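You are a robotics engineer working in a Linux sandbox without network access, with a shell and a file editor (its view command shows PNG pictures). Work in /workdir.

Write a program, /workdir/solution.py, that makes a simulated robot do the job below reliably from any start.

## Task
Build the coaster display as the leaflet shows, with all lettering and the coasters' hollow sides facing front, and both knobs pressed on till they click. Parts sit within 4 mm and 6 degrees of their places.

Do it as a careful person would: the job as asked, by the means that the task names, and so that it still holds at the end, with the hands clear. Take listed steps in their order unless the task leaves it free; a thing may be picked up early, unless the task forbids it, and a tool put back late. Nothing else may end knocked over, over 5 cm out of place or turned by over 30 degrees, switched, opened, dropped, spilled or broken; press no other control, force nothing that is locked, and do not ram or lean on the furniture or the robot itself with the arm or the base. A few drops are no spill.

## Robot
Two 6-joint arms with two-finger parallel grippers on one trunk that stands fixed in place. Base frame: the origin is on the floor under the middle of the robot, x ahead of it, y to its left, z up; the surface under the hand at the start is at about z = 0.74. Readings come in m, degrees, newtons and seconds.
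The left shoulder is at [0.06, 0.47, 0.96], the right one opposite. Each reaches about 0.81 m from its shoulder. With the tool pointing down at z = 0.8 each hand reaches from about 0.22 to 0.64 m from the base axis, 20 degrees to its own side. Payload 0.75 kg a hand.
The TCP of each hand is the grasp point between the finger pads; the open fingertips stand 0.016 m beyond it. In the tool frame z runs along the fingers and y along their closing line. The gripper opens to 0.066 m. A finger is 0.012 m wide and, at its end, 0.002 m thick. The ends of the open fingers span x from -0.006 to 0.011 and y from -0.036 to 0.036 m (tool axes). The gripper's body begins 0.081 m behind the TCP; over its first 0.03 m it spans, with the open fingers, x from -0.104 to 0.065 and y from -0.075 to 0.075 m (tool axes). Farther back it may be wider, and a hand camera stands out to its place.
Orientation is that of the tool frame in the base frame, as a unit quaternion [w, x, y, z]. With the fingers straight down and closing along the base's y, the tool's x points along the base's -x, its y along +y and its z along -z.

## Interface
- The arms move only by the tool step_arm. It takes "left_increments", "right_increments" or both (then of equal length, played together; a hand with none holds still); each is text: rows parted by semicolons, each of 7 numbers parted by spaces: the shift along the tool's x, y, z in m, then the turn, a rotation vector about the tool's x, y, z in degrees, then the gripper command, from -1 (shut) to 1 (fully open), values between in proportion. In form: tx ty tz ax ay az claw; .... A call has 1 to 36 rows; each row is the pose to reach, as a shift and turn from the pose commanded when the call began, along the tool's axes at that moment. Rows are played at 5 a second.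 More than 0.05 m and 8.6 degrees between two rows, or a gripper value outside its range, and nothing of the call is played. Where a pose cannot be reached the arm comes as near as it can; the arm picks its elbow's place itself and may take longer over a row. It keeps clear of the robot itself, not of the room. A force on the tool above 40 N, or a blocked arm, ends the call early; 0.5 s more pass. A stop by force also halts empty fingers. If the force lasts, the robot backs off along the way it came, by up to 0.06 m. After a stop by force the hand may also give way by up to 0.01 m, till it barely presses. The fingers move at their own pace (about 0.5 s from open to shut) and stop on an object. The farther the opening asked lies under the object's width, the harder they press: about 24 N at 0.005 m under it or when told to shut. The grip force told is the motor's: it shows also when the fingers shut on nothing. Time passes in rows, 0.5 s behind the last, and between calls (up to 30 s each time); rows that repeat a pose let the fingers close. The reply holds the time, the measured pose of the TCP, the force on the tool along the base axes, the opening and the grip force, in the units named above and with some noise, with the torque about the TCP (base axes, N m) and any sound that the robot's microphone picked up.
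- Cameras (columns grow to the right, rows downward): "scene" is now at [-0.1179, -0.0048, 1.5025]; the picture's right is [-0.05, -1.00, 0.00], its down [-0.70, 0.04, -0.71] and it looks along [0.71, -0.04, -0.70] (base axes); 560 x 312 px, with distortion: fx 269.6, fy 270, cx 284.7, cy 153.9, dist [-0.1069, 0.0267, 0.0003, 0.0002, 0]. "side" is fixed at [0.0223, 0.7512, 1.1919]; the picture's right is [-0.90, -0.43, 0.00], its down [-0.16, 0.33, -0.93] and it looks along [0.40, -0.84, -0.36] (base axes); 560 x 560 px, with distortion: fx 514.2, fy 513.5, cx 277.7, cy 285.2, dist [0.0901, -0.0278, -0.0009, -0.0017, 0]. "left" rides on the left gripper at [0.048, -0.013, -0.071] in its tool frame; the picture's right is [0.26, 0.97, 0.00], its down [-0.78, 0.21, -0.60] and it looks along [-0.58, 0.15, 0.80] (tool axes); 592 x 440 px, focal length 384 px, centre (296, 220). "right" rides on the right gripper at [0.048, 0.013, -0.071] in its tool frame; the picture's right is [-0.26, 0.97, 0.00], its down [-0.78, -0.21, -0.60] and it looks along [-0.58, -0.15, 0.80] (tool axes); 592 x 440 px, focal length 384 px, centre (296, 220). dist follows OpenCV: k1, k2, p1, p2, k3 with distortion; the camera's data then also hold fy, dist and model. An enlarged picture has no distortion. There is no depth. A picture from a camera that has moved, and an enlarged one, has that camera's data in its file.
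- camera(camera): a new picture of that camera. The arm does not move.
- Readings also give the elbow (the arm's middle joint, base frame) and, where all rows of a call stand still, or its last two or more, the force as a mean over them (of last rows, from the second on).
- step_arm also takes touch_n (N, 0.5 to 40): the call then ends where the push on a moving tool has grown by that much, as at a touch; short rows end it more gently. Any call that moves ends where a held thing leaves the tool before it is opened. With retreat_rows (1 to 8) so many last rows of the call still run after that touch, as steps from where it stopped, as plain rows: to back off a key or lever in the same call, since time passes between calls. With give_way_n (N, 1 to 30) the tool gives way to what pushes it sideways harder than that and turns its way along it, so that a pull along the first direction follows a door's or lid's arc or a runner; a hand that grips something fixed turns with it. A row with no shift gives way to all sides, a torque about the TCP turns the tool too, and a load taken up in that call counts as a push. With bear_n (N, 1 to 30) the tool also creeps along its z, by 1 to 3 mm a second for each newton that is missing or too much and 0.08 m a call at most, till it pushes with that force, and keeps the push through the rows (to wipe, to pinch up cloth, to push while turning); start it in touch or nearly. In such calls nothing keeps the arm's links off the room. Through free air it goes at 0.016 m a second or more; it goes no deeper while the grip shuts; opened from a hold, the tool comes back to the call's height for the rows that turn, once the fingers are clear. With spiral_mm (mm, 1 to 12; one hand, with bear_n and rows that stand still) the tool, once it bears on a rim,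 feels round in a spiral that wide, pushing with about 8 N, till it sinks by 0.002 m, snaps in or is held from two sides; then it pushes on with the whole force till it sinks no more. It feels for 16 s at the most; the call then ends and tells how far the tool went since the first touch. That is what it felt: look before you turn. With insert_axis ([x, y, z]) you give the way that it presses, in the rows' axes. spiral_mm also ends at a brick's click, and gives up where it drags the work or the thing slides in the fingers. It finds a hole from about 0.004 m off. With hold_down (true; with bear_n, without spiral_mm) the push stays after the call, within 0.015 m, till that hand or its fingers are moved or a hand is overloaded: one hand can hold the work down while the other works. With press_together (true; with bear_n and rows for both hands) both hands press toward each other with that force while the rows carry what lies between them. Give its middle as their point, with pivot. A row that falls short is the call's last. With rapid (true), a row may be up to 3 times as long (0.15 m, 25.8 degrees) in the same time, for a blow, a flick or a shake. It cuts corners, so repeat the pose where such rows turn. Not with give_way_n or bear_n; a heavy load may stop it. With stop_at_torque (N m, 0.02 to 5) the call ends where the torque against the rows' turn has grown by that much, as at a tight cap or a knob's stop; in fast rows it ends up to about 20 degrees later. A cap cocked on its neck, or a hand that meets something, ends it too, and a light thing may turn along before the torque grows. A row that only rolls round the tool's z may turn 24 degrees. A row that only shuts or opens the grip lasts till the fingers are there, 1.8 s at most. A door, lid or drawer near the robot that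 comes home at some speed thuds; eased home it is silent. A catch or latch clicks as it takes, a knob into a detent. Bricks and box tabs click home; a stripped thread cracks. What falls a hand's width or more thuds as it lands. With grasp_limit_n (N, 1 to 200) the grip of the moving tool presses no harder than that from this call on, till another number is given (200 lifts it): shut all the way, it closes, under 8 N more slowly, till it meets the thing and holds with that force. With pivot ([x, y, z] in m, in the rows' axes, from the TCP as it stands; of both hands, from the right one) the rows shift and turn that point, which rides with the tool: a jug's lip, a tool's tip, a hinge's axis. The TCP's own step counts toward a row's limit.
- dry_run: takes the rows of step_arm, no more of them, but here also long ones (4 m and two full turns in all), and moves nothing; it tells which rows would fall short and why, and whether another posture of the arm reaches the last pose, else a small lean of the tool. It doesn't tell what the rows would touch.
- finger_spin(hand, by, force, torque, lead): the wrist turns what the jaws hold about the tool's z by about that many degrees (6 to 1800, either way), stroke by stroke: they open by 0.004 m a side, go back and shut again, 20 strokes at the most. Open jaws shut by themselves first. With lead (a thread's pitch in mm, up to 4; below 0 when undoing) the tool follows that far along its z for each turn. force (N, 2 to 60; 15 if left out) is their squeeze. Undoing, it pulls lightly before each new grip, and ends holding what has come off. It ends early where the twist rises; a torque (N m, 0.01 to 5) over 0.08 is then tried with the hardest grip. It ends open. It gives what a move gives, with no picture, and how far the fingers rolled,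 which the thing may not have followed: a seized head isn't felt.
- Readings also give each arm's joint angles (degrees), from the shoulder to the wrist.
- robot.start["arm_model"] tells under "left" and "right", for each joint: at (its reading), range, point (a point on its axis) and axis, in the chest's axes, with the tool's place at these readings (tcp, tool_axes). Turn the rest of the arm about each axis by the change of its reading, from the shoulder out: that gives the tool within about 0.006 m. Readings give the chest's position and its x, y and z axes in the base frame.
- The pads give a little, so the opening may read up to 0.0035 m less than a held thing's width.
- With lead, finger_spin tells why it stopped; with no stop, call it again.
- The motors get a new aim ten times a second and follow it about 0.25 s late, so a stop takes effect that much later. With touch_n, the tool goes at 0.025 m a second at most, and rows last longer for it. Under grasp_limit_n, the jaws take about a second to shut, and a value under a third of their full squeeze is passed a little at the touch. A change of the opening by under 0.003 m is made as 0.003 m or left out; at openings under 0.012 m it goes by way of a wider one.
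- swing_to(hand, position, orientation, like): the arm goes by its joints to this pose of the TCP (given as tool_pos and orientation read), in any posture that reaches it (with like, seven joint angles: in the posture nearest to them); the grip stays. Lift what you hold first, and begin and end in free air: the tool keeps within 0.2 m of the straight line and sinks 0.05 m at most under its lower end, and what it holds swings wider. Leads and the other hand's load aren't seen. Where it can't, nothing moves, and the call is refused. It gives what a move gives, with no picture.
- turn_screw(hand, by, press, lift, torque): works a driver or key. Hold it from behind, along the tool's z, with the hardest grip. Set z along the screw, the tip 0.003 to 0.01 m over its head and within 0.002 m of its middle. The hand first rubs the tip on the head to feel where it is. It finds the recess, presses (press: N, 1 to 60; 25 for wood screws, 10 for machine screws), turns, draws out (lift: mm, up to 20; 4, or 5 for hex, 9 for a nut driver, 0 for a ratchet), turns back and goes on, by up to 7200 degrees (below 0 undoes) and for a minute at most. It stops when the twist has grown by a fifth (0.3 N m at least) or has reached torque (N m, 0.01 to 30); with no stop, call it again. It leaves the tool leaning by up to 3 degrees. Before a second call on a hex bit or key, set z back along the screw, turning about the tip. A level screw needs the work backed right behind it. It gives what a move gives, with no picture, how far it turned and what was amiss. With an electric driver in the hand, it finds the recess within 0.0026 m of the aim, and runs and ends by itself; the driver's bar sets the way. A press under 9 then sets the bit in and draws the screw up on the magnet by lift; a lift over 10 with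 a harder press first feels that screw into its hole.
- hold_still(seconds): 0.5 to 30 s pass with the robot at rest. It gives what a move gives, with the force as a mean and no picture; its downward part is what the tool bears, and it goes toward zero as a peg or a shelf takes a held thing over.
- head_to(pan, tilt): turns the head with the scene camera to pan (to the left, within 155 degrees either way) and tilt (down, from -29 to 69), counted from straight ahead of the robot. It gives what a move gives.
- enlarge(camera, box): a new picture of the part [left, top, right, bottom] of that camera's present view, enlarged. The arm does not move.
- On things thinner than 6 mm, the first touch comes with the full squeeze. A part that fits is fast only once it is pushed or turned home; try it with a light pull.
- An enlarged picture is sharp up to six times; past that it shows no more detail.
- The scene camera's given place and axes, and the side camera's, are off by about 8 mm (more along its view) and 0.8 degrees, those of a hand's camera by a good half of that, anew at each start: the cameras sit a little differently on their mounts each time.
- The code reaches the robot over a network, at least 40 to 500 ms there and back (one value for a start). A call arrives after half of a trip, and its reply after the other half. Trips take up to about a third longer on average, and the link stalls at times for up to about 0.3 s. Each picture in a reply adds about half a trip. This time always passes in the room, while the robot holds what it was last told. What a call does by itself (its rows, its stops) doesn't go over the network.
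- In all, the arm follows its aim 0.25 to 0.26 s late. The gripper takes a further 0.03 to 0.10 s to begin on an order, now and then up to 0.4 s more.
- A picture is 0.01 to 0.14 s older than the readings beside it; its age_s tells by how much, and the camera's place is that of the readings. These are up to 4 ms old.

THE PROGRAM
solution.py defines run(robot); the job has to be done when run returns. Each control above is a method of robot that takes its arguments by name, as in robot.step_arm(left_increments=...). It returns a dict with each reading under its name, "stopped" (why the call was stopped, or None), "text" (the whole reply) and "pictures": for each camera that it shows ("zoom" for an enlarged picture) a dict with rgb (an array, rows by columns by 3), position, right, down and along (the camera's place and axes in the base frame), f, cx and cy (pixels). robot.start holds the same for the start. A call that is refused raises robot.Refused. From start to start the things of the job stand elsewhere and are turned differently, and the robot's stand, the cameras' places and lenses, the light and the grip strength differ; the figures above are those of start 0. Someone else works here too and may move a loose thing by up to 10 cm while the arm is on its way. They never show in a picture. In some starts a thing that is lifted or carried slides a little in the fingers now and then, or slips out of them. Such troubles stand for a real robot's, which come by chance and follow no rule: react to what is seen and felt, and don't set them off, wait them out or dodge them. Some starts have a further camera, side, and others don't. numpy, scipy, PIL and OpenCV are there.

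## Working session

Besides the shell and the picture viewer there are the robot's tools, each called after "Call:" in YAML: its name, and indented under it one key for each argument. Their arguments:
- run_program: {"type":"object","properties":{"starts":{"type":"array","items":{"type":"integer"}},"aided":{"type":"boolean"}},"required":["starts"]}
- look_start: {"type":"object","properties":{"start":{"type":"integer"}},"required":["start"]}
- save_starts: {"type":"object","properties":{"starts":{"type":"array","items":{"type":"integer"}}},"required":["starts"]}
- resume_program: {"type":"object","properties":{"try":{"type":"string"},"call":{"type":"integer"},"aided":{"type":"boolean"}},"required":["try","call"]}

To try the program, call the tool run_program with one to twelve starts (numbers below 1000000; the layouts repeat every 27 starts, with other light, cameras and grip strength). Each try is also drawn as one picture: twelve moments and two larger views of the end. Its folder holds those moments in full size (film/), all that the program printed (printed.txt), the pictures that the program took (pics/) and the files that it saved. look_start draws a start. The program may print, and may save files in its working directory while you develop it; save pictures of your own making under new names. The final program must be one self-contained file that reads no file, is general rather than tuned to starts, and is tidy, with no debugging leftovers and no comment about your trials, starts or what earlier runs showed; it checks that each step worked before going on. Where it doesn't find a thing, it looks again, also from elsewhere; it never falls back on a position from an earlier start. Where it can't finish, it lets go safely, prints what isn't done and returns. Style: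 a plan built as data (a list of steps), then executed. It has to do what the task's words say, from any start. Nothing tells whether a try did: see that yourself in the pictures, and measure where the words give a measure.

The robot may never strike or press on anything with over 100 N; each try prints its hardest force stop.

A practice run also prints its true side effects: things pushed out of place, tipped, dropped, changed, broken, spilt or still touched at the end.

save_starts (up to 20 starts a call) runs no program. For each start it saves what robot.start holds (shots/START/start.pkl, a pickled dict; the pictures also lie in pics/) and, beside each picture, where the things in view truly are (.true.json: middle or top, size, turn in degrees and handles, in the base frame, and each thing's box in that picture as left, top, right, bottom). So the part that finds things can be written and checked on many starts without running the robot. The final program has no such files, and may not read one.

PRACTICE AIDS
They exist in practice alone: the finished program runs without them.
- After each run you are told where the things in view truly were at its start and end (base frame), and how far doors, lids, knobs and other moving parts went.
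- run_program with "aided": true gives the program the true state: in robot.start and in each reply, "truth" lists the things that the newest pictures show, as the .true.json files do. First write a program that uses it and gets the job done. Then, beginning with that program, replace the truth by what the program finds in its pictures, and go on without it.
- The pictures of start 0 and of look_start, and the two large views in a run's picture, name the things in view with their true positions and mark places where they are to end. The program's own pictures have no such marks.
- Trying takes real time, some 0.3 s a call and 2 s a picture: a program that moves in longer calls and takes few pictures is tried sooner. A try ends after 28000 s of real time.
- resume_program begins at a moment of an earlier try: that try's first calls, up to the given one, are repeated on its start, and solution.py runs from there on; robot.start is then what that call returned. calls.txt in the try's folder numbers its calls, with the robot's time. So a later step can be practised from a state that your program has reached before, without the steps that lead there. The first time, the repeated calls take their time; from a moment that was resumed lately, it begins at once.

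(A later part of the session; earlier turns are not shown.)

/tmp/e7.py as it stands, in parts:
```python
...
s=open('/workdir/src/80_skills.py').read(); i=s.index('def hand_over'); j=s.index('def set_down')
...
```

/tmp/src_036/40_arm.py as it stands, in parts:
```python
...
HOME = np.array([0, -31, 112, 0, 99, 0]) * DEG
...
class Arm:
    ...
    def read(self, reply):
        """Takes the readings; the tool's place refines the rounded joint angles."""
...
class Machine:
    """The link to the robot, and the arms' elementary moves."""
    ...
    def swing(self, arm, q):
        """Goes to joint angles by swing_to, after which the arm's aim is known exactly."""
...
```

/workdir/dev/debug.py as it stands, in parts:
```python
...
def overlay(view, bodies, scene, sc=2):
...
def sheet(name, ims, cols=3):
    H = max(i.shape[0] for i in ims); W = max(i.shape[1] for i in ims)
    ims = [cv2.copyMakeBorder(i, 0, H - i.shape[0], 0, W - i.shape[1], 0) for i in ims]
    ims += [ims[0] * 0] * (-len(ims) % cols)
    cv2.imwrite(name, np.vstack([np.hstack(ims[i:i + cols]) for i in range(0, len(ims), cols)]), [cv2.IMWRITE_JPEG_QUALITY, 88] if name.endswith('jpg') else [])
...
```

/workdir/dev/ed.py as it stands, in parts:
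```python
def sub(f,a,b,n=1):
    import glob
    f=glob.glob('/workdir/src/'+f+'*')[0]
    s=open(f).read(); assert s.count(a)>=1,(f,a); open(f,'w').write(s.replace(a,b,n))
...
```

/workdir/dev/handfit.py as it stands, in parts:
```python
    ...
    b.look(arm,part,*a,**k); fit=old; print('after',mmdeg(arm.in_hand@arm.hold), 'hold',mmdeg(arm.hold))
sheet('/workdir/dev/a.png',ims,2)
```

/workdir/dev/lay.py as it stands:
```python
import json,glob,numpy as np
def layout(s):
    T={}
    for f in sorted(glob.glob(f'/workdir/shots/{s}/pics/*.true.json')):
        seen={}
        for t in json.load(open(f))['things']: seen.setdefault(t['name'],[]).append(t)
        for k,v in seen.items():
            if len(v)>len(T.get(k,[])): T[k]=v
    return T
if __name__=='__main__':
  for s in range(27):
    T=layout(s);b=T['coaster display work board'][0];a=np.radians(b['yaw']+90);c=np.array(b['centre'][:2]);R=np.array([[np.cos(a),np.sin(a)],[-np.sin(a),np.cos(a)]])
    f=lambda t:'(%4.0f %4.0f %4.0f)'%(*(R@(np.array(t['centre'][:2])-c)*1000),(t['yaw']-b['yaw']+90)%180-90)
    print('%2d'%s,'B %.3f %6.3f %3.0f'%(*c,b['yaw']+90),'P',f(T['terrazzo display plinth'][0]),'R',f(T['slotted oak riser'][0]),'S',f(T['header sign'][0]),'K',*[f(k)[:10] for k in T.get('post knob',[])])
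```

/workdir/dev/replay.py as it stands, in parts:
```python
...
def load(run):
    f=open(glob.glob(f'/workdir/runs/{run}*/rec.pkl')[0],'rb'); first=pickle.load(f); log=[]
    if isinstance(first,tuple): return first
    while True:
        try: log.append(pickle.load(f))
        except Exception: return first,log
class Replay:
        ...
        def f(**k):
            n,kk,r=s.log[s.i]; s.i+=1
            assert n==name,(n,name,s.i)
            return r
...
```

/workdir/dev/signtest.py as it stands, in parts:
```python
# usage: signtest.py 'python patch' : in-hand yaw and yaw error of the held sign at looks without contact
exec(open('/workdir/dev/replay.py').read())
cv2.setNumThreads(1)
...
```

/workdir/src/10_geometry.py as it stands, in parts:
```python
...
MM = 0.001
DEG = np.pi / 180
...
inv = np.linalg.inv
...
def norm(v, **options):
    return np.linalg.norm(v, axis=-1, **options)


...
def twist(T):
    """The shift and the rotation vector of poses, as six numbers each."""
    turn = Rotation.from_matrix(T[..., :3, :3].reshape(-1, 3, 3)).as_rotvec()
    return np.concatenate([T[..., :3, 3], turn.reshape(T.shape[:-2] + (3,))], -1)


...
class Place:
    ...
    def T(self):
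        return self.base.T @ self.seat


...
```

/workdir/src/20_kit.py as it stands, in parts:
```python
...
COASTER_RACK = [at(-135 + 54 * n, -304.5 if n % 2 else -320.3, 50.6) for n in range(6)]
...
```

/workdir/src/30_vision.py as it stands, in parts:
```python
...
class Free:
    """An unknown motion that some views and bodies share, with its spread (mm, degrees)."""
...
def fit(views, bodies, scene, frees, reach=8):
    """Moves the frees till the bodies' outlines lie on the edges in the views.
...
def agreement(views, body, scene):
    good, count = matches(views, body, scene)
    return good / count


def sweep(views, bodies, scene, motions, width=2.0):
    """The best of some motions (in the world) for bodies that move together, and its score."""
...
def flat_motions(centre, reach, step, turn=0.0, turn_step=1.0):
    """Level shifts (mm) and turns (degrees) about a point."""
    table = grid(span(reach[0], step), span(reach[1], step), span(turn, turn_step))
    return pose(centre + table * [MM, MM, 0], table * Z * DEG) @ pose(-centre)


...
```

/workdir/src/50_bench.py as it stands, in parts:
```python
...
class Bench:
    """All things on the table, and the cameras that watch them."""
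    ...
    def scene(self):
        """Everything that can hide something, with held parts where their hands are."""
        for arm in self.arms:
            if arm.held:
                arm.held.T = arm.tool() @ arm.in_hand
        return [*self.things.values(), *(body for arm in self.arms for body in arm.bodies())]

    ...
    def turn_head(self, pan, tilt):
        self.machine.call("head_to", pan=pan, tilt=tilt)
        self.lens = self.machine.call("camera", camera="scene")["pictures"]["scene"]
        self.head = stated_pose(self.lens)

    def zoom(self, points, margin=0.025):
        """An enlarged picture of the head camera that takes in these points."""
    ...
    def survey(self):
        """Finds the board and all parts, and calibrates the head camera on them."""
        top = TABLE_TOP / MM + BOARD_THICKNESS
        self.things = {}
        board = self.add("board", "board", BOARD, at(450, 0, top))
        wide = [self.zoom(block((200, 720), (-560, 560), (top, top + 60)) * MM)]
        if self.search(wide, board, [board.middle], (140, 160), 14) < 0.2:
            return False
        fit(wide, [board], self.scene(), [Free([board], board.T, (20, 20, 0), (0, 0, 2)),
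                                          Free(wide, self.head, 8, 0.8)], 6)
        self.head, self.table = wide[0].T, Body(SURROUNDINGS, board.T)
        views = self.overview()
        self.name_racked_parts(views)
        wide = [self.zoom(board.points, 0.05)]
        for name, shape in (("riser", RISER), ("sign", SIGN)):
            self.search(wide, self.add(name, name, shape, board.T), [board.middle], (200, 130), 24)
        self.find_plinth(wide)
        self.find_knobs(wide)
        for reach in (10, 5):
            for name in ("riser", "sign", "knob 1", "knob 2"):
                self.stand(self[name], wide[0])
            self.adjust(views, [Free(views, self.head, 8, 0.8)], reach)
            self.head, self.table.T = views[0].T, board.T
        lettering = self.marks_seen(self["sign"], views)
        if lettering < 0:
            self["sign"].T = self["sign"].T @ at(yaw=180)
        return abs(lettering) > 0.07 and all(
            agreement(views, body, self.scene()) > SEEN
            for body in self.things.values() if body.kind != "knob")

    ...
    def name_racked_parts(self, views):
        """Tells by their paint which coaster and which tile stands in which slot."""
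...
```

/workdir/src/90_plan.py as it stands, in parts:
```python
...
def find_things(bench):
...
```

```bash
cd /workdir; cat src/90_plan.py src/20_kit.py
```

```text
# ---------------------------------------------------------------------------
# The steps
# ---------------------------------------------------------------------------

def building_site(bench):
    """Where on the board the plinth is within easy reach of both hands."""
    board = bench["board"]
    x, y = board.T[:2, 3] / MM
    turned = abs(heading(bench["plinth"].T)) > np.pi / 2
    return Place(board, at(max(-100, 360 - x), np.clip(-y, -35, 35), PLINTH_HEIGHT, 180 * turned))


def place_of(bench, name):
    """The place of a part in the display; post 1 and knob 1 go on the robot's right."""
    plinth, (kind, *number) = bench["plinth"], name.split()
    sink = KINDS[bench[name].kind].sink * MM
    if kind == "knob":
        return Place(bench[f"post {number[0]}"], inv(SEATS["post 1"]) @ SEATS["knob 1"], sink)
    if kind == "post" and plinth.T[1, 1] < 0:
        name = f"post {3 - int(number[0])}"
    return Place(plinth, SEATS[name], sink)


def find_things(bench):
    for arm in bench.arms:
        bench.machine.swing(arm, HOME)
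    for pan, tilt in ((0, 52), (14, 48), (-14, 48), (0, 60)):
        bench.turn_head(pan, tilt)
        if bench.survey():
            return
    bench.things.clear()
    raise Failed("the kit is not in sight")


def views_of(bench, point, paint):
    """Pictures of a place from four sides and from the head, for seeking a paint."""
    arm, views = bench.arms[int(point[1] < 0)], []
    make_room(bench, arm)
    bench.machine.grip([arm], FULL_OPENING)
    x, y = np.clip([point[0], abs(point[1])], [0.38, 0.1], [0.55, 0.4])
    for q in viewpoints(bench, arm, point, ([x - 0.2, y - 0.2, 0.93], [x + 0.12, y + 0.2, 1.1]), 4):
        travel(bench, arm, q)
        views.append(bench.hand_view(arm, around=101))
        for finger in arm.bodies()[:2]:
            views[-1].blot(paint, finger.points)
    travel(bench, arm, HOME)
    return views + [bench.zoom(point[None], 0.25)]


def hunt(bench, part):
    """Looks for a lost part where it was last, and then all along the board."""
    last, paint = part.T, part.shape.paints[0]
    for point in (part.middle, *bench.on_board([0], (220, 440, 0, -220, -440))):
        views = views_of(bench, point, paint)
        shown = bench.find(part, views, point)
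        if SEEN < shown < 0.8:
            point, part.T, part.base = part.middle, last, None
            shown = bench.find(part, views + views_of(bench, point, paint), point)
        if shown > 0.6:
            return
        part.T, part.base = last, None
    raise Failed(f"the {part.name} is nowhere to be seen")


def locate(bench, name):
    """Makes sure that a loose part is where the model has it, and that a bar stands upright."""
    part = bench[name]
    if bench.is_loose(part):
        views = [bench.zoom(part.points, 0.12)]
        bench.follow(part, views)
        if agreement(views, part, bench.scene()) < SEEN:
            part.leave()
    if part.base is None:
        hunt(bench, part)
    if part.kind in BARS and not part.upright:
        set_upright(bench, part, parkings(bench, part))


def parkings(bench, bar):
    """Free places for a bar beside the board, each with the cost of mounting it from there."""
    site = building_site(bench)
    spots = [Place(bench.table, at(10, side * y, -BOARD_THICKNESS, yaw))
             for side in (1, -1) for y in (445, 505) for yaw in (90, -90)]
    return onward_costs(bench, bar, spots, Place(site.base, site.seat @ SEATS[bar.name]),
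                        [*bench.pile(bench["plinth"]), bench["riser"], bench["sign"]])


def set_upright(bench, part, spots):
    """Picks up a part that has fallen over, turns it from hand to hand, and stands it in a spot."""
    pick = best_pick(bench, part, fallen_grasp(part))
    ways = ways_on(bench, bench.other(pick.arm), part, spots)
    if not ways:
        raise Failed(f"there is no room to stand the {part.name} up")
    take(bench, part, pick)
    offer, way = best_meeting(bench, pick.arm, ways)
    hand_over(bench, pick.arm, offer, way)
    put(bench, way.arm, way.place)
    if part.kind != "post":
        hunt(bench, part)
    if not part.upright:
        raise Failed(f"the {part.name} is not the right way up yet")


def set_aside(bench, name):
    """Moves a part out of the plinth's way, if it is in it."""
    locate(bench, name)
    part, plinth, site = bench[name], bench["plinth"], building_site(bench)
    track = [Body(PLINTH, T) for T in between(plinth.T, site.T, np.linspace(0, 1, 5))]
    room = 12 * MM if part.kind == "knob" else 39 * MM
    if gap_between(carry(part.T, skin(part.shape)), track) > room:
        return
    if part.kind == "knob":
        spots = [Place(bench["board"], at(x, y)) for x in (0, 45) for y in (290, 330, 370)]
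        spots = [(spot, 0) for spot in spots if is_free(bench, part, spot)]
    else:
        spots = parkings(bench, part)
    move(bench, part, best_stopover(bench, part, spots))


def draw_plinth_near(bench):
    """Brings the plinth within reach; feet that stand off the board are first lifted onto it."""
    plinth, inward = bench["plinth"], -bench["board"].T[:3, 0]
    if tilt_of(plinth) > 2 * DEG:
        if bench.overhang() > 12 * MM:
            slide_plinth(bench, shifted(plinth.T, inward * (bench.overhang() + 4 * MM)))
        on_board = shifted(levelled(plinth), inward * (bench.overhang() + 35 * MM))
        slide_plinth(bench, on_board, lifted=True)
    site = building_site(bench).T
    if norm(plinth.points - carry(site, PLINTH.points)).max() > 25 * MM:
        slide_plinth(bench, site)


def stopovers(bench, part):
    """Places on the display where one hand can leave a part for the other."""
    if part.kind == "knob":
        if bench["plinth"].T[0, 0] > 0:
            return [Place(bench["plinth"], at(-44, y)) for y in (-178, -140, -105, 105, 140, 178)]
        return [Place(bench["sign"], at(0, y, 40)) for y in span(120, 40)]
    return [place_of(bench, other.name) for other in bench.things.values()
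            if other.kind == part.kind and other is not part]


def bring_nearer(bench, part, place):
    """Moves a part to a spot from which it gets to its place far more easily, if there is one."""
    direct = best_carry(bench, part, part.T, place).cost
    if direct > 2.5:
        spots = onward_costs(bench, part, stopovers(bench, part), place)
        detour = best_stopover(bench, part, spots)
        by_both_hands = np.inf
        if part.kind in ("post", "tile") and not part.upright:
            by_both_hands = max(9, best_pick(bench, part, fallen_grasp(part)).cost)
        if by_both_hands < min(direct, detour.cost):
            set_upright(bench, part, [(place, 0), *spots])
        elif detour.cost < direct:
            move(bench, part, detour)


def mount(bench, name):
    """Puts a part in its place in the display, unless it is there; the sign needs its posts."""
    locate(bench, name)
    if name == "sign":
        for post in POSTS:
            mount(bench, post)
    part, place = bench[name], place_of(bench, name)
    if not rests_in(part, place):
        bring_nearer(bench, part, place)
    if not rests_in(part, place):
        move(bench, part, best_carry(bench, part, part.T, place))


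def inspect(bench):
    """Looks over the finished display, with the hands clear of it."""
    withdraw(bench)
    views = [bench.zoom(carry(bench["plinth"].T, block((-65, 65), (0, y), (0, 200)) * MM))
             for y in (200, -200)]
    bench.blot_dark(views, [])
    bench.adjust(views, [], 6)
    for name in SEATS:
        if bench.is_gone(bench[name], views) or not rests_in(bench[name], place_of(bench, name)):
            raise Failed(f"the {name} is not in its place")


# Each step is an action and the parts that it is done to, one by one.
PLAN = [
    (find_things,),
    (calibrate,),
    (locate, "knob 1", "knob 2"),
    (set_aside, "riser", "sign", "knob 1", "knob 2"),
    (draw_plinth_near,),
    (mount, "riser"),
    (mount, "post 1", "post 2"),
    (mount, "black tile", "white tile"),
    (mount, "purple coaster", "blue coaster", "green coaster"),
    (mount, "yellow coaster", "orange coaster", "red coaster"),
    (mount, "sign"),
    (mount, "knob 1", "knob 2"),
    (inspect,),
]
TRIES = 4
# A picture that shows nothing of a thing can also leave the numerics with nothing to work on.
TROUBLES = (Failed, ArithmeticError, LookupError, ValueError, cv2.error)


def recover(bench):
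    """Frees the hands, takes them home and looks again where things are; tells whether it has."""
    for _ in range(TRIES):
        try:
            for arm in bench.arms:
                free_hand(bench, arm)
            if bench.things:
                withdraw(bench)
                bench.review()
            return True
        except TROUBLES as trouble:
            print(f"Trouble: {trouble}.")
    return False


def attempt(bench, action, *names):
    """Tries an action a few times, and tells whether it has worked."""
    for _ in range(TRIES):
        try:
            action(bench, *names)
            return True
        except TROUBLES as trouble:
            print(f"Trouble: {trouble}.")
            if not recover(bench):
                break
    return False


def farthest_first(bench, names):
    """The order in which parts from one rack need not be carried over one another."""
    rack = np.mean([bench[name].T[1, 3] for name in names])
    return sorted(names, key=lambda name: -abs(place_of(bench, name).T[1, 3] - rack))


def execute(bench):
    """Works through the plan, and returns the steps that are left undone."""
    for number, (action, *names) in enumerate(PLAN):
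        if action is mount and bench[names[0]].kind != "knob":
            names = farthest_first(bench, names)
        for done in range(max(1, len(names))):
            if not attempt(bench, action, *names[done:done + 1]):
                return [(action, *names[done:]), *PLAN[number + 1:]]
    return []


def run(robot):
    undone = execute(Bench(Machine(robot)))
    for action, *names in undone:
        print("Not done:", action.__name__.replace("_", " "), ", ".join(names))
    if not undone:
        print("The display is built.")


# ---------------------------------------------------------------------------
# The kit.  Each part's x axis points away from its front, its z axis up.
# ---------------------------------------------------------------------------

TABLE_TOP = 0.740
BOARD_THICKNESS, BOARD_REACH = 9, (170, 400)
COLOURS = ("purple", "blue", "green", "yellow", "orange", "red")
BARS, POSTS = ("riser", "sign"), ("post 1", "post 2")
SIDES = {"left": 1, "right": -1}


def coaster_shape(colour):
    disc = lathe([(49, -5), (50, -3.8), (50, 3.8), (49, 5)], sides=40)
    return Shape([(colour, disc[:, [2, 0, 1]])])


def tile_shape(colour):
    return Shape([(colour, block((-3, 3), (-25, 25), (0, 42), 0.8))])


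BOARD = Shape(
    [(None, block((-170, 170), (-400, 400), (-BOARD_THICKNESS, 0))),
     ("wood", block((-150, 150), (-375.5, -255), (0, 17), 0.8)),
     ("wood", block((95, 135), (245, 365), (0, 17), 0.8)),
     ("wood", block((-145, -45), (269.5, 340.5), (0, 17), 0.8))],
    [("grey", patch(0, 0, 339, 799, 0))])
PLINTH = Shape(
    [("stone", block((-65, 65), (-200, 200), (-32, 0), 0.8))]
    + [("brass", lathe([(4, 0), (4, 12), (2, 14)], x=38, y=y, sides=12)) for y in (53, -53)],
    [("hole", ring(10.8, 0, 38, y)) for y in (180, -180)]
    + [("hole", patch(-11, y, 15.7, 84, 0)) for y in (106, 0, -106)]
    + [("hole", patch(-47, y, 11.8, 56, 0)) for y in (53, -53)])
RISER = Shape([("wood", block((-20, 20), (-160, 160), (0, 45), 0.9))])
SIGN = Shape([("teal", block((-10, 10), (-194, 194), (0, 40), 0.8))])
POST = Shape([("wood", lathe([(7.9, 0), (7.9, 154)])),
              ("brass", lathe([(3.9, 154), (3.9, 202), (2, 204)], sides=12))])
KNOB = Shape([("pink", lathe([(7.6, 0), (12.2, 5.3), (12.5, 16.2), (11, 21.1),
                              (8.2, 24.6), (3.6, 27)]))])

PLINTH_HEIGHT, FOOT_HEIGHT = 42, 10
FEET = 42           # the plinth's feet bear that far before and behind its middle
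COASTER_RACK = [at(-135 + 54 * n, -304.5 if n % 2 else -320.3, 50.6) for n in range(6)]
TILE_RACK = [at(x, 305, 4) for x in (-65, -125)]
POST_STAND = [at(115, y, 0.5) for y in (270, 340)]
POST_TIP, SIGN_HOLES = grid([0], [0], [204]), grid([0], (-180, 180), [0])

# Where the leaflet puts each part, seen from the middle of the plinth's top.
SEATS = {
    "riser": at(38, 0, 0),
    "post 1": at(38, -180, -22),
    "post 2": at(38, 180, -22),
    "black tile": at(-47, 53, -12),
    "white tile": at(-47, -53, -12),
    "purple coaster": at(38, 106, 77),
    "blue coaster": at(38, 0, 77),
    "green coaster": at(38, -106, 77),
    "yellow coaster": at(-11, 106, 32),
    "orange coaster": at(-11, 0, 32),
    "red coaster": at(-11, -106, 32),
    "sign": at(38, 0, 132),
    "knob 1": at(38, -180, 172),
    "knob 2": at(38, 180, 172),
}

FINGERS_DOWN = pose(turn=np.pi * unit(X + Y))
NO_TURN = np.eye(4)[None]


def grasps(points, tilts):
    """Tool poses on a part that close along its x, tilted about it, either way round."""
    return np.array([at(*point) @ pose(turn=X * tilt * DEG) @ FINGERS_DOWN @ at(yaw=roll)
                     for point in points for tilt in tilts for roll in (0, 180)])


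def spins(axis, step):
    return pose(turn=np.outer(np.arange(0, 360, step) * DEG, axis))


@dataclass
class Kind:
    """How parts of one kind are handled; lengths in millimetres."""
    width: float            # between the fingers
    grasps: np.ndarray
    turns: np.ndarray       # the turns that leave the part looking the same
    sink: float             # how far it goes down from first touch to its seat
    slack: float = 9        # between each open finger and the part
    axis: np.ndarray = 0.0  # about which it is round
    ahead: float = 0.0      # how far in front of its place it goes in best
    lying: float = 0.0      # by how much less deep it is gripped when it lies
    shallow: float = 0.0    # the cost of each millimetre by which a grasp is higher than the first
    wobble: tuple = (1, 4)  # degrees by which it may turn against the pads, and along them

    @property
    def holds(self):
        return self.turns[None] @ self.grasps[:, None]

    @property
    def gap(self):
        return (self.width + 2 * self.slack) * MM


# A coaster is held by its rim on one side and by its back on the other, so it leans in the pads.
COASTER_GRASPS = at(z=41) @ pose(turn=-Y * 4 * DEG) @ grasps([(0, 0, 0)], [0])
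POST_GRASPS = np.vstack([grasps([(0, 0, 140)], range(30, 101, 10)),
                         grasps([(0, 0, 100), (0, 0, 120)], range(60, 101, 10))])
LIKE_A_BAR = {"slack": 5, "shallow": 0.1, "wobble": (0.3, 4)}
KINDS = {
    "riser": Kind(40, grasps([Z * 38, Z * 49], span(35, 5)), spins(Z, 180), 14, **LIKE_A_BAR),
    "sign": Kind(20, grasps([Z * 34, Z * 44], span(35, 5)), NO_TURN, 50, **LIKE_A_BAR),
    "post": Kind(16, POST_GRASPS, spins(Z, 10), 22, axis=Z, lying=11),
    "tile": Kind(6, grasps([(0, 0, 42)], span(45, 5)), NO_TURN, 12),
    "coaster": Kind(10, COASTER_GRASPS, spins(X, 5), 18, 7, axis=X, ahead=1.3),
    "knob": Kind(25, grasps([(0, 0, 14)], range(0, 51, 10)) @ at(z=-8), spins(Z, 15), 10,
                 axis=Z, wobble=(0.3, 1.2)),
}
# The face of a part that tells it from the others: its normal, the points that its lettering
# or its holes make lighter and darker (mm), and the least ratio of their brightness.
SLOT_SPAN = np.add.outer([-106, 0, 106], span(34, 1)).ravel()
PRICE, MARGIN = (grid([-3], span(18, 1), rows) for rows in ((24, 26, 28, 30), (16, 17, 37, 38)))
MARKED_FACES = {
    "sign": (-X, grid([-10], span(100, 1), range(14, 27, 2)),
             grid([-10], span(100, 1), (4, 5, 35, 36)), 1.45),
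    "riser": (Z, grid((-15, -13, 13, 15), SLOT_SPAN, [45]),
              grid(span(4, 2), SLOT_SPAN, [45]), 1.25),
    "black tile": (-X, PRICE, MARGIN, 1.3),
    "white tile": (-X, MARGIN, PRICE, 1.08),
    "knob": (-Z, ring(6.5, 0), ring(1.5, 0), 1.3),
}
# The plinth is held by a pin, or by the wall between a coaster slot and its front.
HANDLES = [
    Kind(8, at(z=9) @ grasps([(0, 0, 0)], range(0, 61, 10)) @ at(z=-12),
         np.vstack([at(38, y) @ spins(Z, 10) for y in (53, -53)]), 0),
    Kind(48, grasps([(-41, y, 8) for y in (120, -120)], span(45, 5)), NO_TURN, 0, 3),
]


def shared_grasp(bar, roll=0.0):
    """How a bar is held beside its middle, with room for a second hand; roll picks the face."""
    frame = pose(bar.shape.middle, Y * roll)
    holds = [grasps([(0, 24 * side, 13)], np.array([-15, -25, -35]) * side) for side in (1, -1)]
    width = np.ptp(carry(inv(frame), bar.shape.points)[:, 0]) / MM
    return Kind(width, frame @ np.vstack(holds), NO_TURN, 0, 7)


def fallen_grasp(part):
    """How a part that has fallen over is picked up, so that the other hand can take it over."""
    roll = np.round(np.arctan2(part.T[2, 0], part.T[2, 2]) / (90 * DEG)) * 90 * DEG
    if part.kind in BARS:
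        return shared_grasp(part, roll)
    if part.kind == "tile" and abs(part.T[2, 0]) < 0.85:
        faces = grasps([(0, 0, 0)], range(0, 360, 15)) @ at(z=-21)
        return Kind(6, at(z=21) @ faces, NO_TURN, 0, 7)
    if part.kind == "tile":
        edges = at(z=-3, yaw=90) @ grasps([(0, 0, 0)], span(30, 10)) @ at(z=-17)
        return Kind(50, pose(Z * 16 * MM, Y * roll) @ edges, NO_TURN, 0, 7)
    if part.kind == "post":
        shaft = grasps(np.outer((100, 70, 40, 15), Z), range(40, 141, 10)) @ at(z=-11)
        return replace(KINDS["post"], grasps=shaft, slack=7)
    raise Failed(f"the {part.name} has fallen over and cannot be gripped")
```

```bash
cd /workdir; cat > /tmp/s2.py <<'E'
exec(open('/workdir/dev/replay.py').read())
run=sys.argv[1]
R=Replay(run); b=Bench(Machine(R)); V=[]; oz=Bench.zoom
def z(s,*a,**k): V.append(oz(s,*a,**k)); return V[-1]
Bench.zoom=z
try: find_things(b)
except Exception as e: print('EXC',repr(e))
print(b.white)
print(sorted((round(float(agreement(V[1:7],x,b.scene())),2),x.name) for x in b.things.values() if x.kind!='knob'))
for n,x in b.things.items():
    if x.kind=='coaster': print(n,x.T[:3,3].round(3))
sheet("/workdir/dev/a.png",[overlay(v,b.things.values(),b.scene(),1.4) for v in (V[1],V[4])]+[v.rgb for v in (V[1],V[4])],2)
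E
python /tmp/s2.py 027_start71; grep -i coaster runs/027_start71/*.txt | head; ls runs/027_start71
```

```text
EXC AssertionError(('step_arm', 'head_to', 13))
[210.45 200.23 181.94]
[(0.35, 'orange coaster'), (0.42, 'yellow coaster'), (0.45, 'purple coaster'), (0.49, 'red coaster'), (0.72, 'green coaster'), (0.82, 'board'), (0.9, 'post 1'), (0.9, 'post 2'), (0.92, 'plinth'), (0.95, 'white tile'), (0.96, 'blue coaster'), (0.98, 'black tile'), (0.99, 'sign'), (1.0, 'riser')]
purple coaster [ 0.41 -0.39  0.8 ]
blue coaster [ 0.58 -0.38  0.8 ]
green coaster [ 0.31 -0.39  0.8 ]
yellow coaster [ 0.47 -0.38  0.8 ]
orange coaster [ 0.36 -0.38  0.8 ]
red coaster [ 0.52 -0.39  0.8 ]
runs/027_start71/log.txt:  survey {'board': 0.82, 'purple coaster': 0.45, 'blue coaster': 0.96, 'green coaster': 0.73, 'yellow coaster': 0.43, 'orange coaster': 0.4, 'red coaster': 0.46, 'black tile': 0.98, 'white tile': 0.95, 'post 1': 0.9, 'post 2': 0.9, 'riser': 1.0, 'sign': 0.99, 'plinth': 0.92, 'knob 1': 1.0, 'knob 2': 1.0}
runs/027_start71/log.txt:purple coaster right 0.16 516
runs/027_start71/log.txt:   look 50 purple coaster 1.00 part [-0.04  0.28 -0.13 -0.    0.3  -0.12] arm [0.42 0.98 0.65]
runs/027_start71/log.txt:slide purple coaster 172 [122.59 139.82 130.08 133.65 106.26] [ 0.13 -0.37 -2.43  0.    0.21 -0.71]
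runs/027_start71/log.txt:   look 51 purple coaster 0.83 part [ 0.65  2.   -8.92 -0.06  0.02 -0.24] arm [0.02 0.6  0.54]
runs/027_start71/log.txt:   look 52 purple coaster 0.95 part [ 1.47  0.49  0.06 -0.   -1.08  0.18] arm [0.31 1.41 0.07]
runs/027_start71/log.txt:   look 53 purple coaster 1.00 part [-0.15  1.08 -0.28 -0.07 -0.07 -0.15] arm [-0.26  1.15  0.28]
runs/027_start71/log.txt:   look 54 purple coaster 1.00 part [-1.07  0.68 -0.27 -0.07  1.07 -0.02] arm [-0.19  0.81  0.26]
runs/027_start71/log.txt:   look 55 purple coaster 0.96 part [-0.2   2.72 -0.71 -0.    0.53  0.45] arm [-0.21  0.25  0.59]
runs/027_start71/log.txt:blue coaster right 0.04 560
calls.txt
film
film.png
log.txt
looks.pkl
pics
printed.txt
rec.pkl
solution.py
state.pkl
states.pkl
```

View /workdir/dev/a.png

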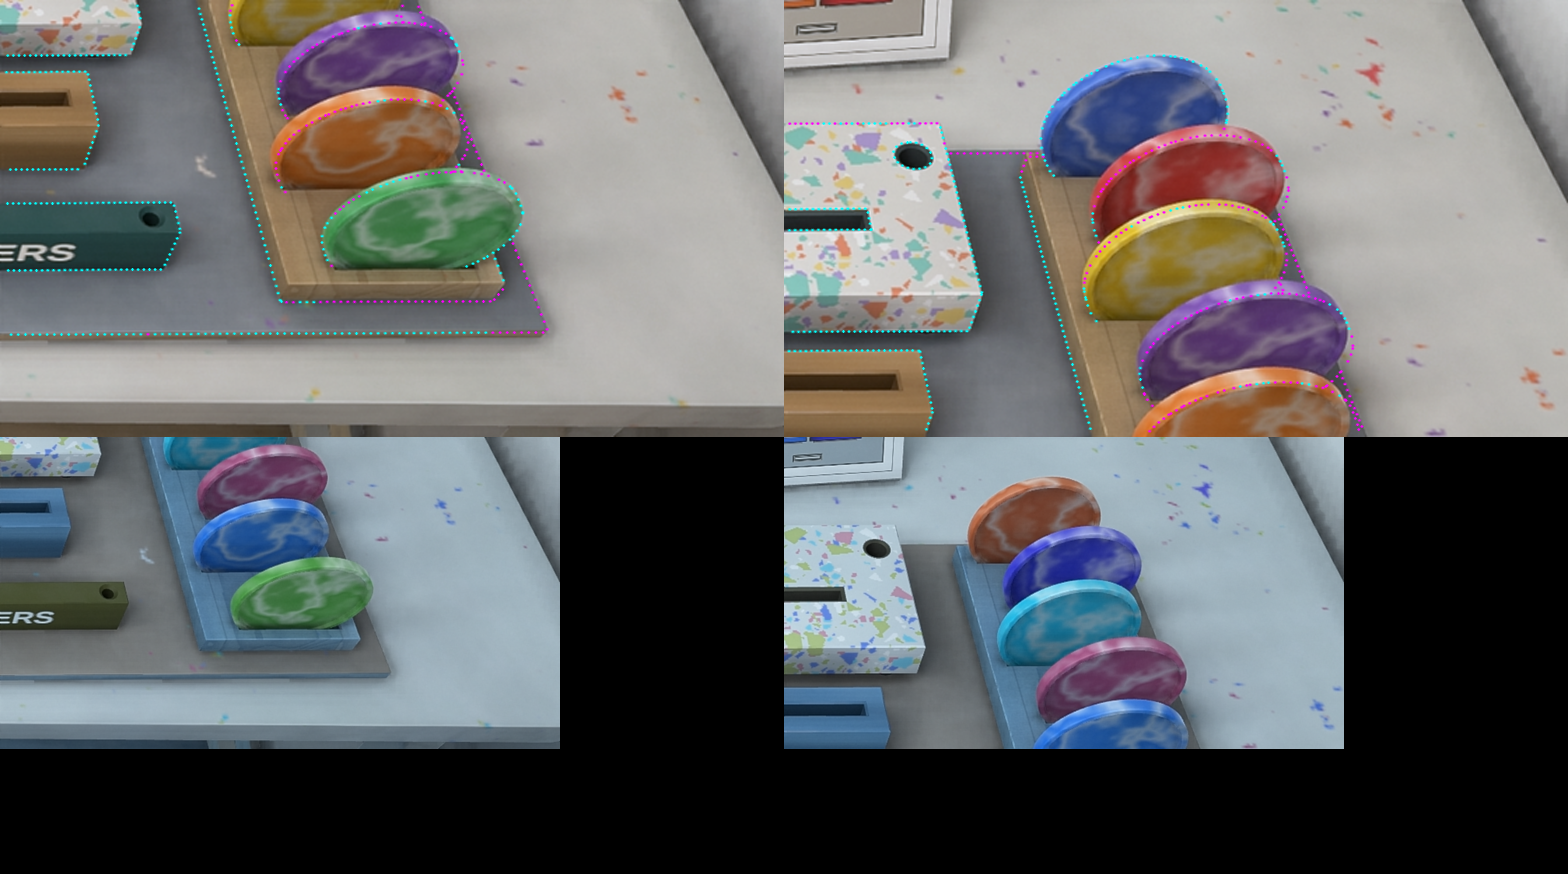

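```bash
cd /workdir; cat dev/surv.py; cat dev/fake.py | head -40; ls runs | tr '\n' ' '; cat > /tmp/s3.py <<'E'
exec(open('/workdir/dev/replay.py').read())
run=sys.argv[1]
R=Replay(run); b=Bench(Machine(R)); V=[]; oz=Bench.zoom; oa=Bench.adjust
np.set_printoptions(precision=1,suppress=True)
def rel():
    for n,x in b.things.items():
        if x.kind=='coaster':
            t=[twist(inv(b['board'].T@s)@x.T)/np.repeat([MM,DEG],3) for s in COASTER_RACK]
            print(' ',n,min(t,key=lambda v:norm(v)), round(float(agreement(V[1:7],x,b.scene())),2))
def z(s,*a,**k): V.append(oz(s,*a,**k)); return V[-1]
def a(s,*a,**k):
    h=s.head.copy();B=s['board'].T.copy(); oa(s,*a,**k); print('head',twist(inv(h)@V[1].T)/np.repeat([MM,DEG],3),'board',twist(inv(B)@s['board'].T)/np.repeat([MM,DEG],3)); rel()
Bench.zoom=z; Bench.adjust=a
try: find_things(b)
except Exception as e: print('EXC',repr(e))
E
python /tmp/s3.py 027_start71
```

```text
exec(open('/workdir/dev/replay.py').read())
VERBOSE=1
for run in sys.argv[1:]:
    R=Replay(run); b=Bench(Machine(R)); V=[]
    oz=Bench.zoom
    def z(s,*a,**k): V.append(oz(s,*a,**k)); return V[-1]
    Bench.zoom=z
    try: find_things(b)
    except Exception as e: print('EXC',repr(e))
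    Bench.zoom=oz
    T=[r['truth'] for n,k,r in R.log[:R.i] if r.get('truth')]
    print(run,truth_error(b,max(T,key=len),['plinth','riser','sign','knob 1','knob 2']) if T else '',[int(np.degrees(heading(b[n].T))) for n in ('plinth','sign')], 'tilt %.1f'%np.degrees(np.arccos(b['plinth'].T[2,2])), [b[n].base.name for n in ('knob 1','knob 2')])
sheet("/workdir/dev/a.png",[overlay(v,b.things.values(),b.scene(),2) for v in (V[7],V[2],V[5],V[6])],2)
exec(open('/workdir/dev/replay.py').read())
sys.path.insert(0,'/workdir/dev')
from lay import layout
def fake(s):
    class R: start=pickle.load(open(f'/workdir/shots/{s}/start.pkl','rb'))
    m=Machine(R);b=Bench(m);T=layout(s)
    for a in m.arms: a.q=HOME.copy()
    def P(t,z,flip=0): return pose([*t['centre'][:2],z],Z*np.radians((t['yaw']+180)%180-90+180*flip))
    B=b.add('board','board',BOARD,P(T['coaster display work board'][0],.749)).T
    b.add('plinth','plinth',PLINTH,P(T['terrazzo display plinth'][0],.791,s%27 in(14,26)))
    b.add('riser','riser',RISER,P(T['slotted oak riser'][0],.749))
    b.add('sign','sign',SIGN,P(T['header sign'][0],.749,s%27 in(5,6,19,20,23,24)))
    for c,sl in zip(('green','orange','purple','yellow','red','blue'),COASTER_RACK): b.add(c+' coaster','coaster',coaster_shape(c),B@sl)
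    for c,sl in zip(('black','white'),TILE_RACK): b.add(c+' tile','tile',tile_shape(c),B@sl)
    for i,sl in enumerate(POST_STAND): b.add(f'post {i+1}','post',POST,B@sl)
    for i,t in enumerate(sorted(T['post knob'],key=lambda t:t['centre'][1])): b.add(f'knob {i+1}','knob',KNOB,P(t,.749 if (inv(B)@P(t,0))[1,3]<.4 else .74))
    b.table=Body(SURROUNDINGS,B)
    return b
020_start0 020_start1 020_start3 021_start14 021_start21 021_start26 021_start4 021_start7 021_start8 023_start41 023_start48 024_start59 024_start68 025_start64 025_start70 025_start76 025_start78 026_start60 026_start63 026_start65 026_start66 026_start72 026_start73 026_start74 026_start80 027_start56 027_start61 027_start67 027_start69 027_start71 027_start74 027_start77 027_start79 027_start80 028_start107 028_start83 029_start110 029_start111 029_start122 029_start134 029_start143 029_start83 030_start110 030_start111 030_start122 030_start150 030_start161 030_start83 031_start110 031_start111 031_start134 031_start143 031_start150 031_start161 032_start110 032_start111 032_start134 032_start143 032_start161 032_start83 033_start163 033_start168 033_start171 033_start174 033_start176 033_start181 033_start185 033_start188 034_start176 035_start176 036_start1001 036_start1002 036_start1003 036_start1004 036_start1006 036_start1007 036_start1009 036_start1010 036_start1012 036_start1015 037_start1002 head [-0.9  3.9 -3.7  0.4  0.3  0.1] board [ 8.3 -1.3 -0.   0.   0.   0.4]
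  purple coaster [-1.2 -0.1 -0.  -0.  -0.5  0.2] 0.39
  blue coaster [ 5.   1.6  0.4  0.   1.8 -0.1] 0.92
  green coaster [-1.1 -0.7 -0.  -0.  -0.6  0.1] 0.35
  yellow coaster [-1.1 -0.  -0.1  0.  -0.2  0.1] 0.42
  orange coaster [-2.1 -0.3  0.1 -0.  -1.6  0.1] 0.39
  red coaster [-1.1  0.4 -0.2 -0.  -0.3  0.1] 0.48
head [-0.3  4.3  1.   0.4  0.   0.1] board [ 4.4 -0.4  0.   0.   0.   0.2]
  purple coaster [-4.2 -0.1 -0.1 -0.  -2.5  0.5] 0.45
  blue coaster [2.7 0.3 0.3 0.  0.7 0.1] 0.96
  green coaster [ 0.7  1.   0.2 -0.  -1.7  0.4] 0.72
  yellow coaster [-0.3 -0.  -0.   0.  -0.3  0.1] 0.42
  orange coaster [-4.3 -1.3  0.  -0.  -3.1  0.1] 0.35
  red coaster [-3.2 -0.3 -0.3 -0.  -1.4  0.3] 0.49
EXC AssertionError(('step_arm', 'head_to', 13))
```

```bash
cd /workdir; nproc; cat dev/ed.py; cat > dev/surv2.py <<'E'
exec(open('/workdir/dev/replay.py').read())
from multiprocessing import Pool
import os
def one(run):
    R=Replay(run); b=Bench(Machine(R)); V=[]; oz=Bench.zoom
    def z(s,*a,**k): V.append(oz(s,*a,**k)); return V[-1]
    Bench.zoom=z; ok='ok'
    try:
        for arm in b.arms: b.machine.swing(arm, HOME)
        b.turn_head(0,52); ok=b.survey()
    except Exception as e: ok='EXC'+repr(e)[:40]
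    Bench.zoom=oz
    if len(V)<7: return run,ok,[]
    s=sorted((round(float(agreement(V[1:7],x,b.scene())),2),x.name) for x in b.things.values() if x.kind!='knob')
    return run,ok,s[:2],round(np.mean([a for a,_ in s]),3)
runs=[r for r in sorted(os.listdir('/workdir/runs')) if os.path.exists(f'/workdir/runs/{r}/rec.pkl') and r[:3]>='025']
seen={}
for r in runs: seen[r.split('_')[1]]=r
with Pool(4) as p: out=p.map(one,list(seen.values()))
for o in sorted(out,key=lambda o:o[2][0][0] if o[2] else 0)[:10]: print(o)
print(len(out),[o[0] for o in out if o[1]!=True],np.mean([o[3] for o in out if len(o)>3]))
E
time python dev/surv2.py
```

```text
2
def sub(f,a,b,n=1):
    import glob
    f=glob.glob('/workdir/src/'+f+'*')[0]
    s=open(f).read(); assert s.count(a)>=1,(f,a); open(f,'w').write(s.replace(a,b,n))
def cut(f,a,b,new=''):
    import glob
    f=glob.glob('/workdir/src/'+f+'*')[0]
    s=open(f).read(); i=s.index(a); j=s.index(b,i) if b else len(s); open(f,'w').write(s[:i]+new+s[j:])
('027_start74', False, [(0.3, 'green coaster'), (0.33, 'purple coaster')], np.float64(0.689))
('037_start1002', False, [(0.3, 'green coaster'), (0.34, 'purple coaster')], np.float64(0.719))
('025_start70', False, [(0.31, 'orange coaster'), (0.34, 'green coaster')], np.float64(0.726))
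('027_start71', False, [(0.35, 'orange coaster'), (0.42, 'yellow coaster')], np.float64(0.775))
('032_start161', True, [(0.76, 'board'), (0.86, 'plinth')], np.float64(0.941))
('026_start66', True, [(0.78, 'board'), (0.83, 'orange coaster')], np.float64(0.946))
('032_start111', True, [(0.79, 'board'), (0.84, 'orange coaster')], np.float64(0.955))
('026_start60', True, [(0.8, 'board'), (0.8, 'orange coaster')], np.float64(0.925))
('026_start73', True, [(0.8, 'plinth'), (0.84, 'orange coaster')], np.float64(0.937))
('033_start168', True, [(0.8, 'orange coaster'), (0.82, 'board')], np.float64(0.927))
37 ['025_start70', '027_start74', '027_start71', '037_start1002'] 0.9209189189189191
real	3m40.572s
user	6m53.175s
sys	0m16.573s
```

```bash
cd /workdir; python - <<'E'
exec(open('dev/ed.py').read())
sub('50',"""        self.name_racked_parts(views)
        wide = [self.zoom(board.points, 0.05)]
""","""        self.name_racked_parts(views)
        racked = self.scene()[:len(self.things)]
        motion = sweep(views, racked, racked, flat_motions(board.middle, (20, 12), 2, 1.5, 0.5))[0]
        for body in racked:
            body.T = motion @ body.T
        fit(views, racked, racked, [Free(racked, board.T, (10, 10, 0), (0, 0, 1)),
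                                    Free(views, self.head, 8, 0.8)], 10)
        self.head, self.table.T = views[0].T, board.T
        wide = [self.zoom(board.points, 0.05)]
""")
E
for r in 027_start71 027_start74 037_start1002 025_start70; do python /tmp/s3.py $r | tail -14 | cut -c1-100; done
```

```text
head [-0.5 -0.1  0.5 -0.   0.1 -0.1] board [-0.6 -0.8  0.   0.  -0.   0. ]
  purple coaster [ 0.8  0.3 -0.  -0.   0.1 -0.1] 1.0
  blue coaster [ 0.4  0.3 -0.   0.   0.5  0.2] 0.98
  green coaster [ 0.8  0.4  0.  -0.  -0.1  0.1] 0.95
  yellow coaster [ 1.   0.3  0.  -0.  -0.   0. ] 1.0
  orange coaster [ 0.7  0.6  0.   0.   0.1 -0.1] 0.87
  red coaster [ 0.7  0.4  0.   0.   0.4 -0. ] 0.95
head [-0.1 -0.   0.   0.   0.  -0. ] board [-0.1 -0.2  0.   0.  -0.   0. ]
  purple coaster [ 1.2  0.2 -0.  -0.   0.1 -0.2] 1.0
  blue coaster [ 0.6  0.4 -0.   0.   0.8  0.3] 0.96
  green coaster [ 1.1  0.3  0.  -0.  -0.2  0.1] 0.95
  yellow coaster [ 1.5  0.3  0.  -0.  -0.2  0. ] 1.0
  orange coaster [ 1.   0.5  0.1 -0.   0.  -0.1] 0.87
  red coaster [ 0.9  0.4  0.   0.   0.5 -0. ] 0.95
head [-0.4  0.2  0.4  0.   0.  -0.1] board [-0.1 -0.6  0.   0.   0.   0. ]
  purple coaster [ 0.6  0.3 -0.   0.  -0.  -0.1] 0.99
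  blue coaster [ 0.4  0.3 -0.   0.   0.4  0.1] 0.97
  green coaster [ 0.5  0.3 -0.   0.  -0.2  0. ] 1.0
  yellow coaster [ 0.6  0.4  0.   0.   0.1 -0.1] 1.0
  orange coaster [ 0.5  0.5  0.   0.  -0.  -0. ] 0.81
  red coaster [0.6 0.2 0.  0.  0.1 0. ] 0.98
head [-0.1 -0.   0.   0.   0.  -0. ] board [-0.  -0.2 -0.   0.  -0.   0. ]
  purple coaster [ 0.8  0.2 -0.   0.  -0.1 -0.1] 1.0
  blue coaster [ 0.6  0.4 -0.   0.   0.5  0.2] 0.98
  green coaster [ 0.7  0.2 -0.   0.  -0.3  0. ] 1.0
  yellow coaster [ 0.9  0.4 -0.   0.  -0.1 -0.1] 1.0
  orange coaster [ 0.7  0.5  0.   0.  -0.  -0. ] 0.81
  red coaster [ 0.9  0.2  0.   0.   0.1 -0. ] 0.98
head [-0.5 -0.1  0.3  0.   0.1 -0.1] board [-0.4 -0.8  0.   0.  -0.   0.1]
  purple coaster [ 0.6  0.3 -0.   0.   0.1 -0. ] 0.99
  blue coaster [0.5 0.2 0.  0.  0.5 0.1] 0.98
  green coaster [ 0.6  0.4  0.   0.  -0.1 -0. ] 0.99
  yellow coaster [ 0.8  0.4  0.  -0.  -0.  -0.2] 1.0
  orange coaster [ 0.5  0.6  0.   0.   0.1 -0.1] 0.83
  red coaster [ 0.6  0.4  0.   0.   0.4 -0.1] 0.98
head [-0.1 -0.   0.   0.   0.  -0. ] board [-0.  -0.2 -0.   0.  -0.   0. ]
  purple coaster [ 0.9  0.3 -0.   0.   0.1 -0.1] 1.0
  blue coaster [ 0.7  0.2 -0.   0.   0.7  0.1] 0.98
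  green coaster [ 0.9  0.3  0.   0.  -0.2 -0.1] 0.99
  yellow coaster [ 1.2  0.3 -0.  -0.  -0.1 -0.2] 1.0
  orange coaster [ 0.7  0.6  0.   0.   0.1 -0.2] 0.82
  red coaster [ 0.8  0.4  0.   0.   0.5 -0.1] 0.98
head [-3.4 -1.4 -4.1 -0.2  0.4 -0. ] board [ 2.3 -5.5 -0.   0.  -0.   0.9]
  purple coaster [-1.2 -0.3  0.  -0.  -0.7  0.1] 0.4
  blue coaster [ 4.9  1.5  0.6  0.   1.4 -0.2] 0.92
  green coaster [-1.2 -0.8  0.  -0.  -0.7  0.1] 0.34
  yellow coaster [-1.1  0.1 -0.2 -0.  -0.6  0.1] 0.42
  orange coaster [-2.4  3.6 -0.1 -0.1 -1.7  0.1] 0.42
  red coaster [-1.6 -0.2 -0.1 -0.  -0.9  0.1] 0.49
head [ 0.3  3.2  0.3  0.2 -0.   0.2] board [ 3.6  0.6  0.  -0.   0.   0.1]
  purple coaster [-4.3 -0.  -0.2 -0.  -3.1  0.4] 0.45
  blue coaster [2.1 0.2 0.4 0.  0.  0. ] 0.96
  green coaster [ 1.4  0.4  0.1 -0.  -0.3 -0. ] 0.98
  yellow coaster [ 1.9  0.3 -0.  -0.  -0.  -0.1] 0.95
  orange coaster [-5.6  5.  -0.3 -0.1 -4.3  0.2] 0.44
  red coaster [-4.1 -0.9 -0.3 -0.  -2.3  0.3] 0.5
```

```bash
cd /workdir; cat > /tmp/s4.py <<'E'
exec(open('/workdir/dev/replay.py').read())
run=sys.argv[1]
R=Replay(run); b=Bench(Machine(R)); V=[]; oz=Bench.zoom
np.set_printoptions(precision=1,suppress=True)
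osw=sweep; ofit=fit; P=[]
def sweep(views,bodies,scene,motions,*a):
    r=osw(views,bodies,scene,motions,*a)
    if len(bodies)>3:
        B=b['board'].T; print('sweep',twist(inv(B)@r[0]@B)/np.repeat([MM,DEG],3),r[1])
    return r
def fit(views,bodies,scene,frees,*a):
    r=ofit(views,bodies,scene,frees,*a); print('fit',[f.moved/np.repeat([MM,DEG],3) for f in frees[:2]])
    P.append([overlay(v,b.things.values(),b.scene(),1.3) for v in ([views[0]] if len(views)==1 else [views[0],views[5]])])
    return r
def z(s,*a,**k): V.append(oz(s,*a,**k)); return V[-1]
Bench.zoom=z
try: find_things(b)
except Exception as e: print('EXC',repr(e))
sheet("/workdir/dev/a.png",P[0]+P[0]+P[1],2)
E
python /tmp/s4.py 025_start70
```

```text
fit [array([ 1.8,  0.8, -0. ,  0. , -0. ,  0. ]), array([ 0.1, -2.1, -3.2, -0.1,  0.2, -0.1])]
sweep [-2.1  1.9  0.  -0.  -0.  -1. ] 0.31455838393956814
fit [array([10.6, -7.1, -0. ,  0. ,  0. ,  1. ]), array([-4.9,  2.8, -7. ,  0.5,  0.8, -0.4])]
fit [array([-3.5, -1.5, -4. , -0.1,  0.4, -0. ]), array([ 2.3, -5.5, -0. ,  0. , -0. ,  0.9])]
fit [array([ 0.3,  3.2,  0.3,  0.2, -0. ,  0.2]), array([ 3.6,  0.6,  0. , -0. ,  0. ,  0.1])]
```

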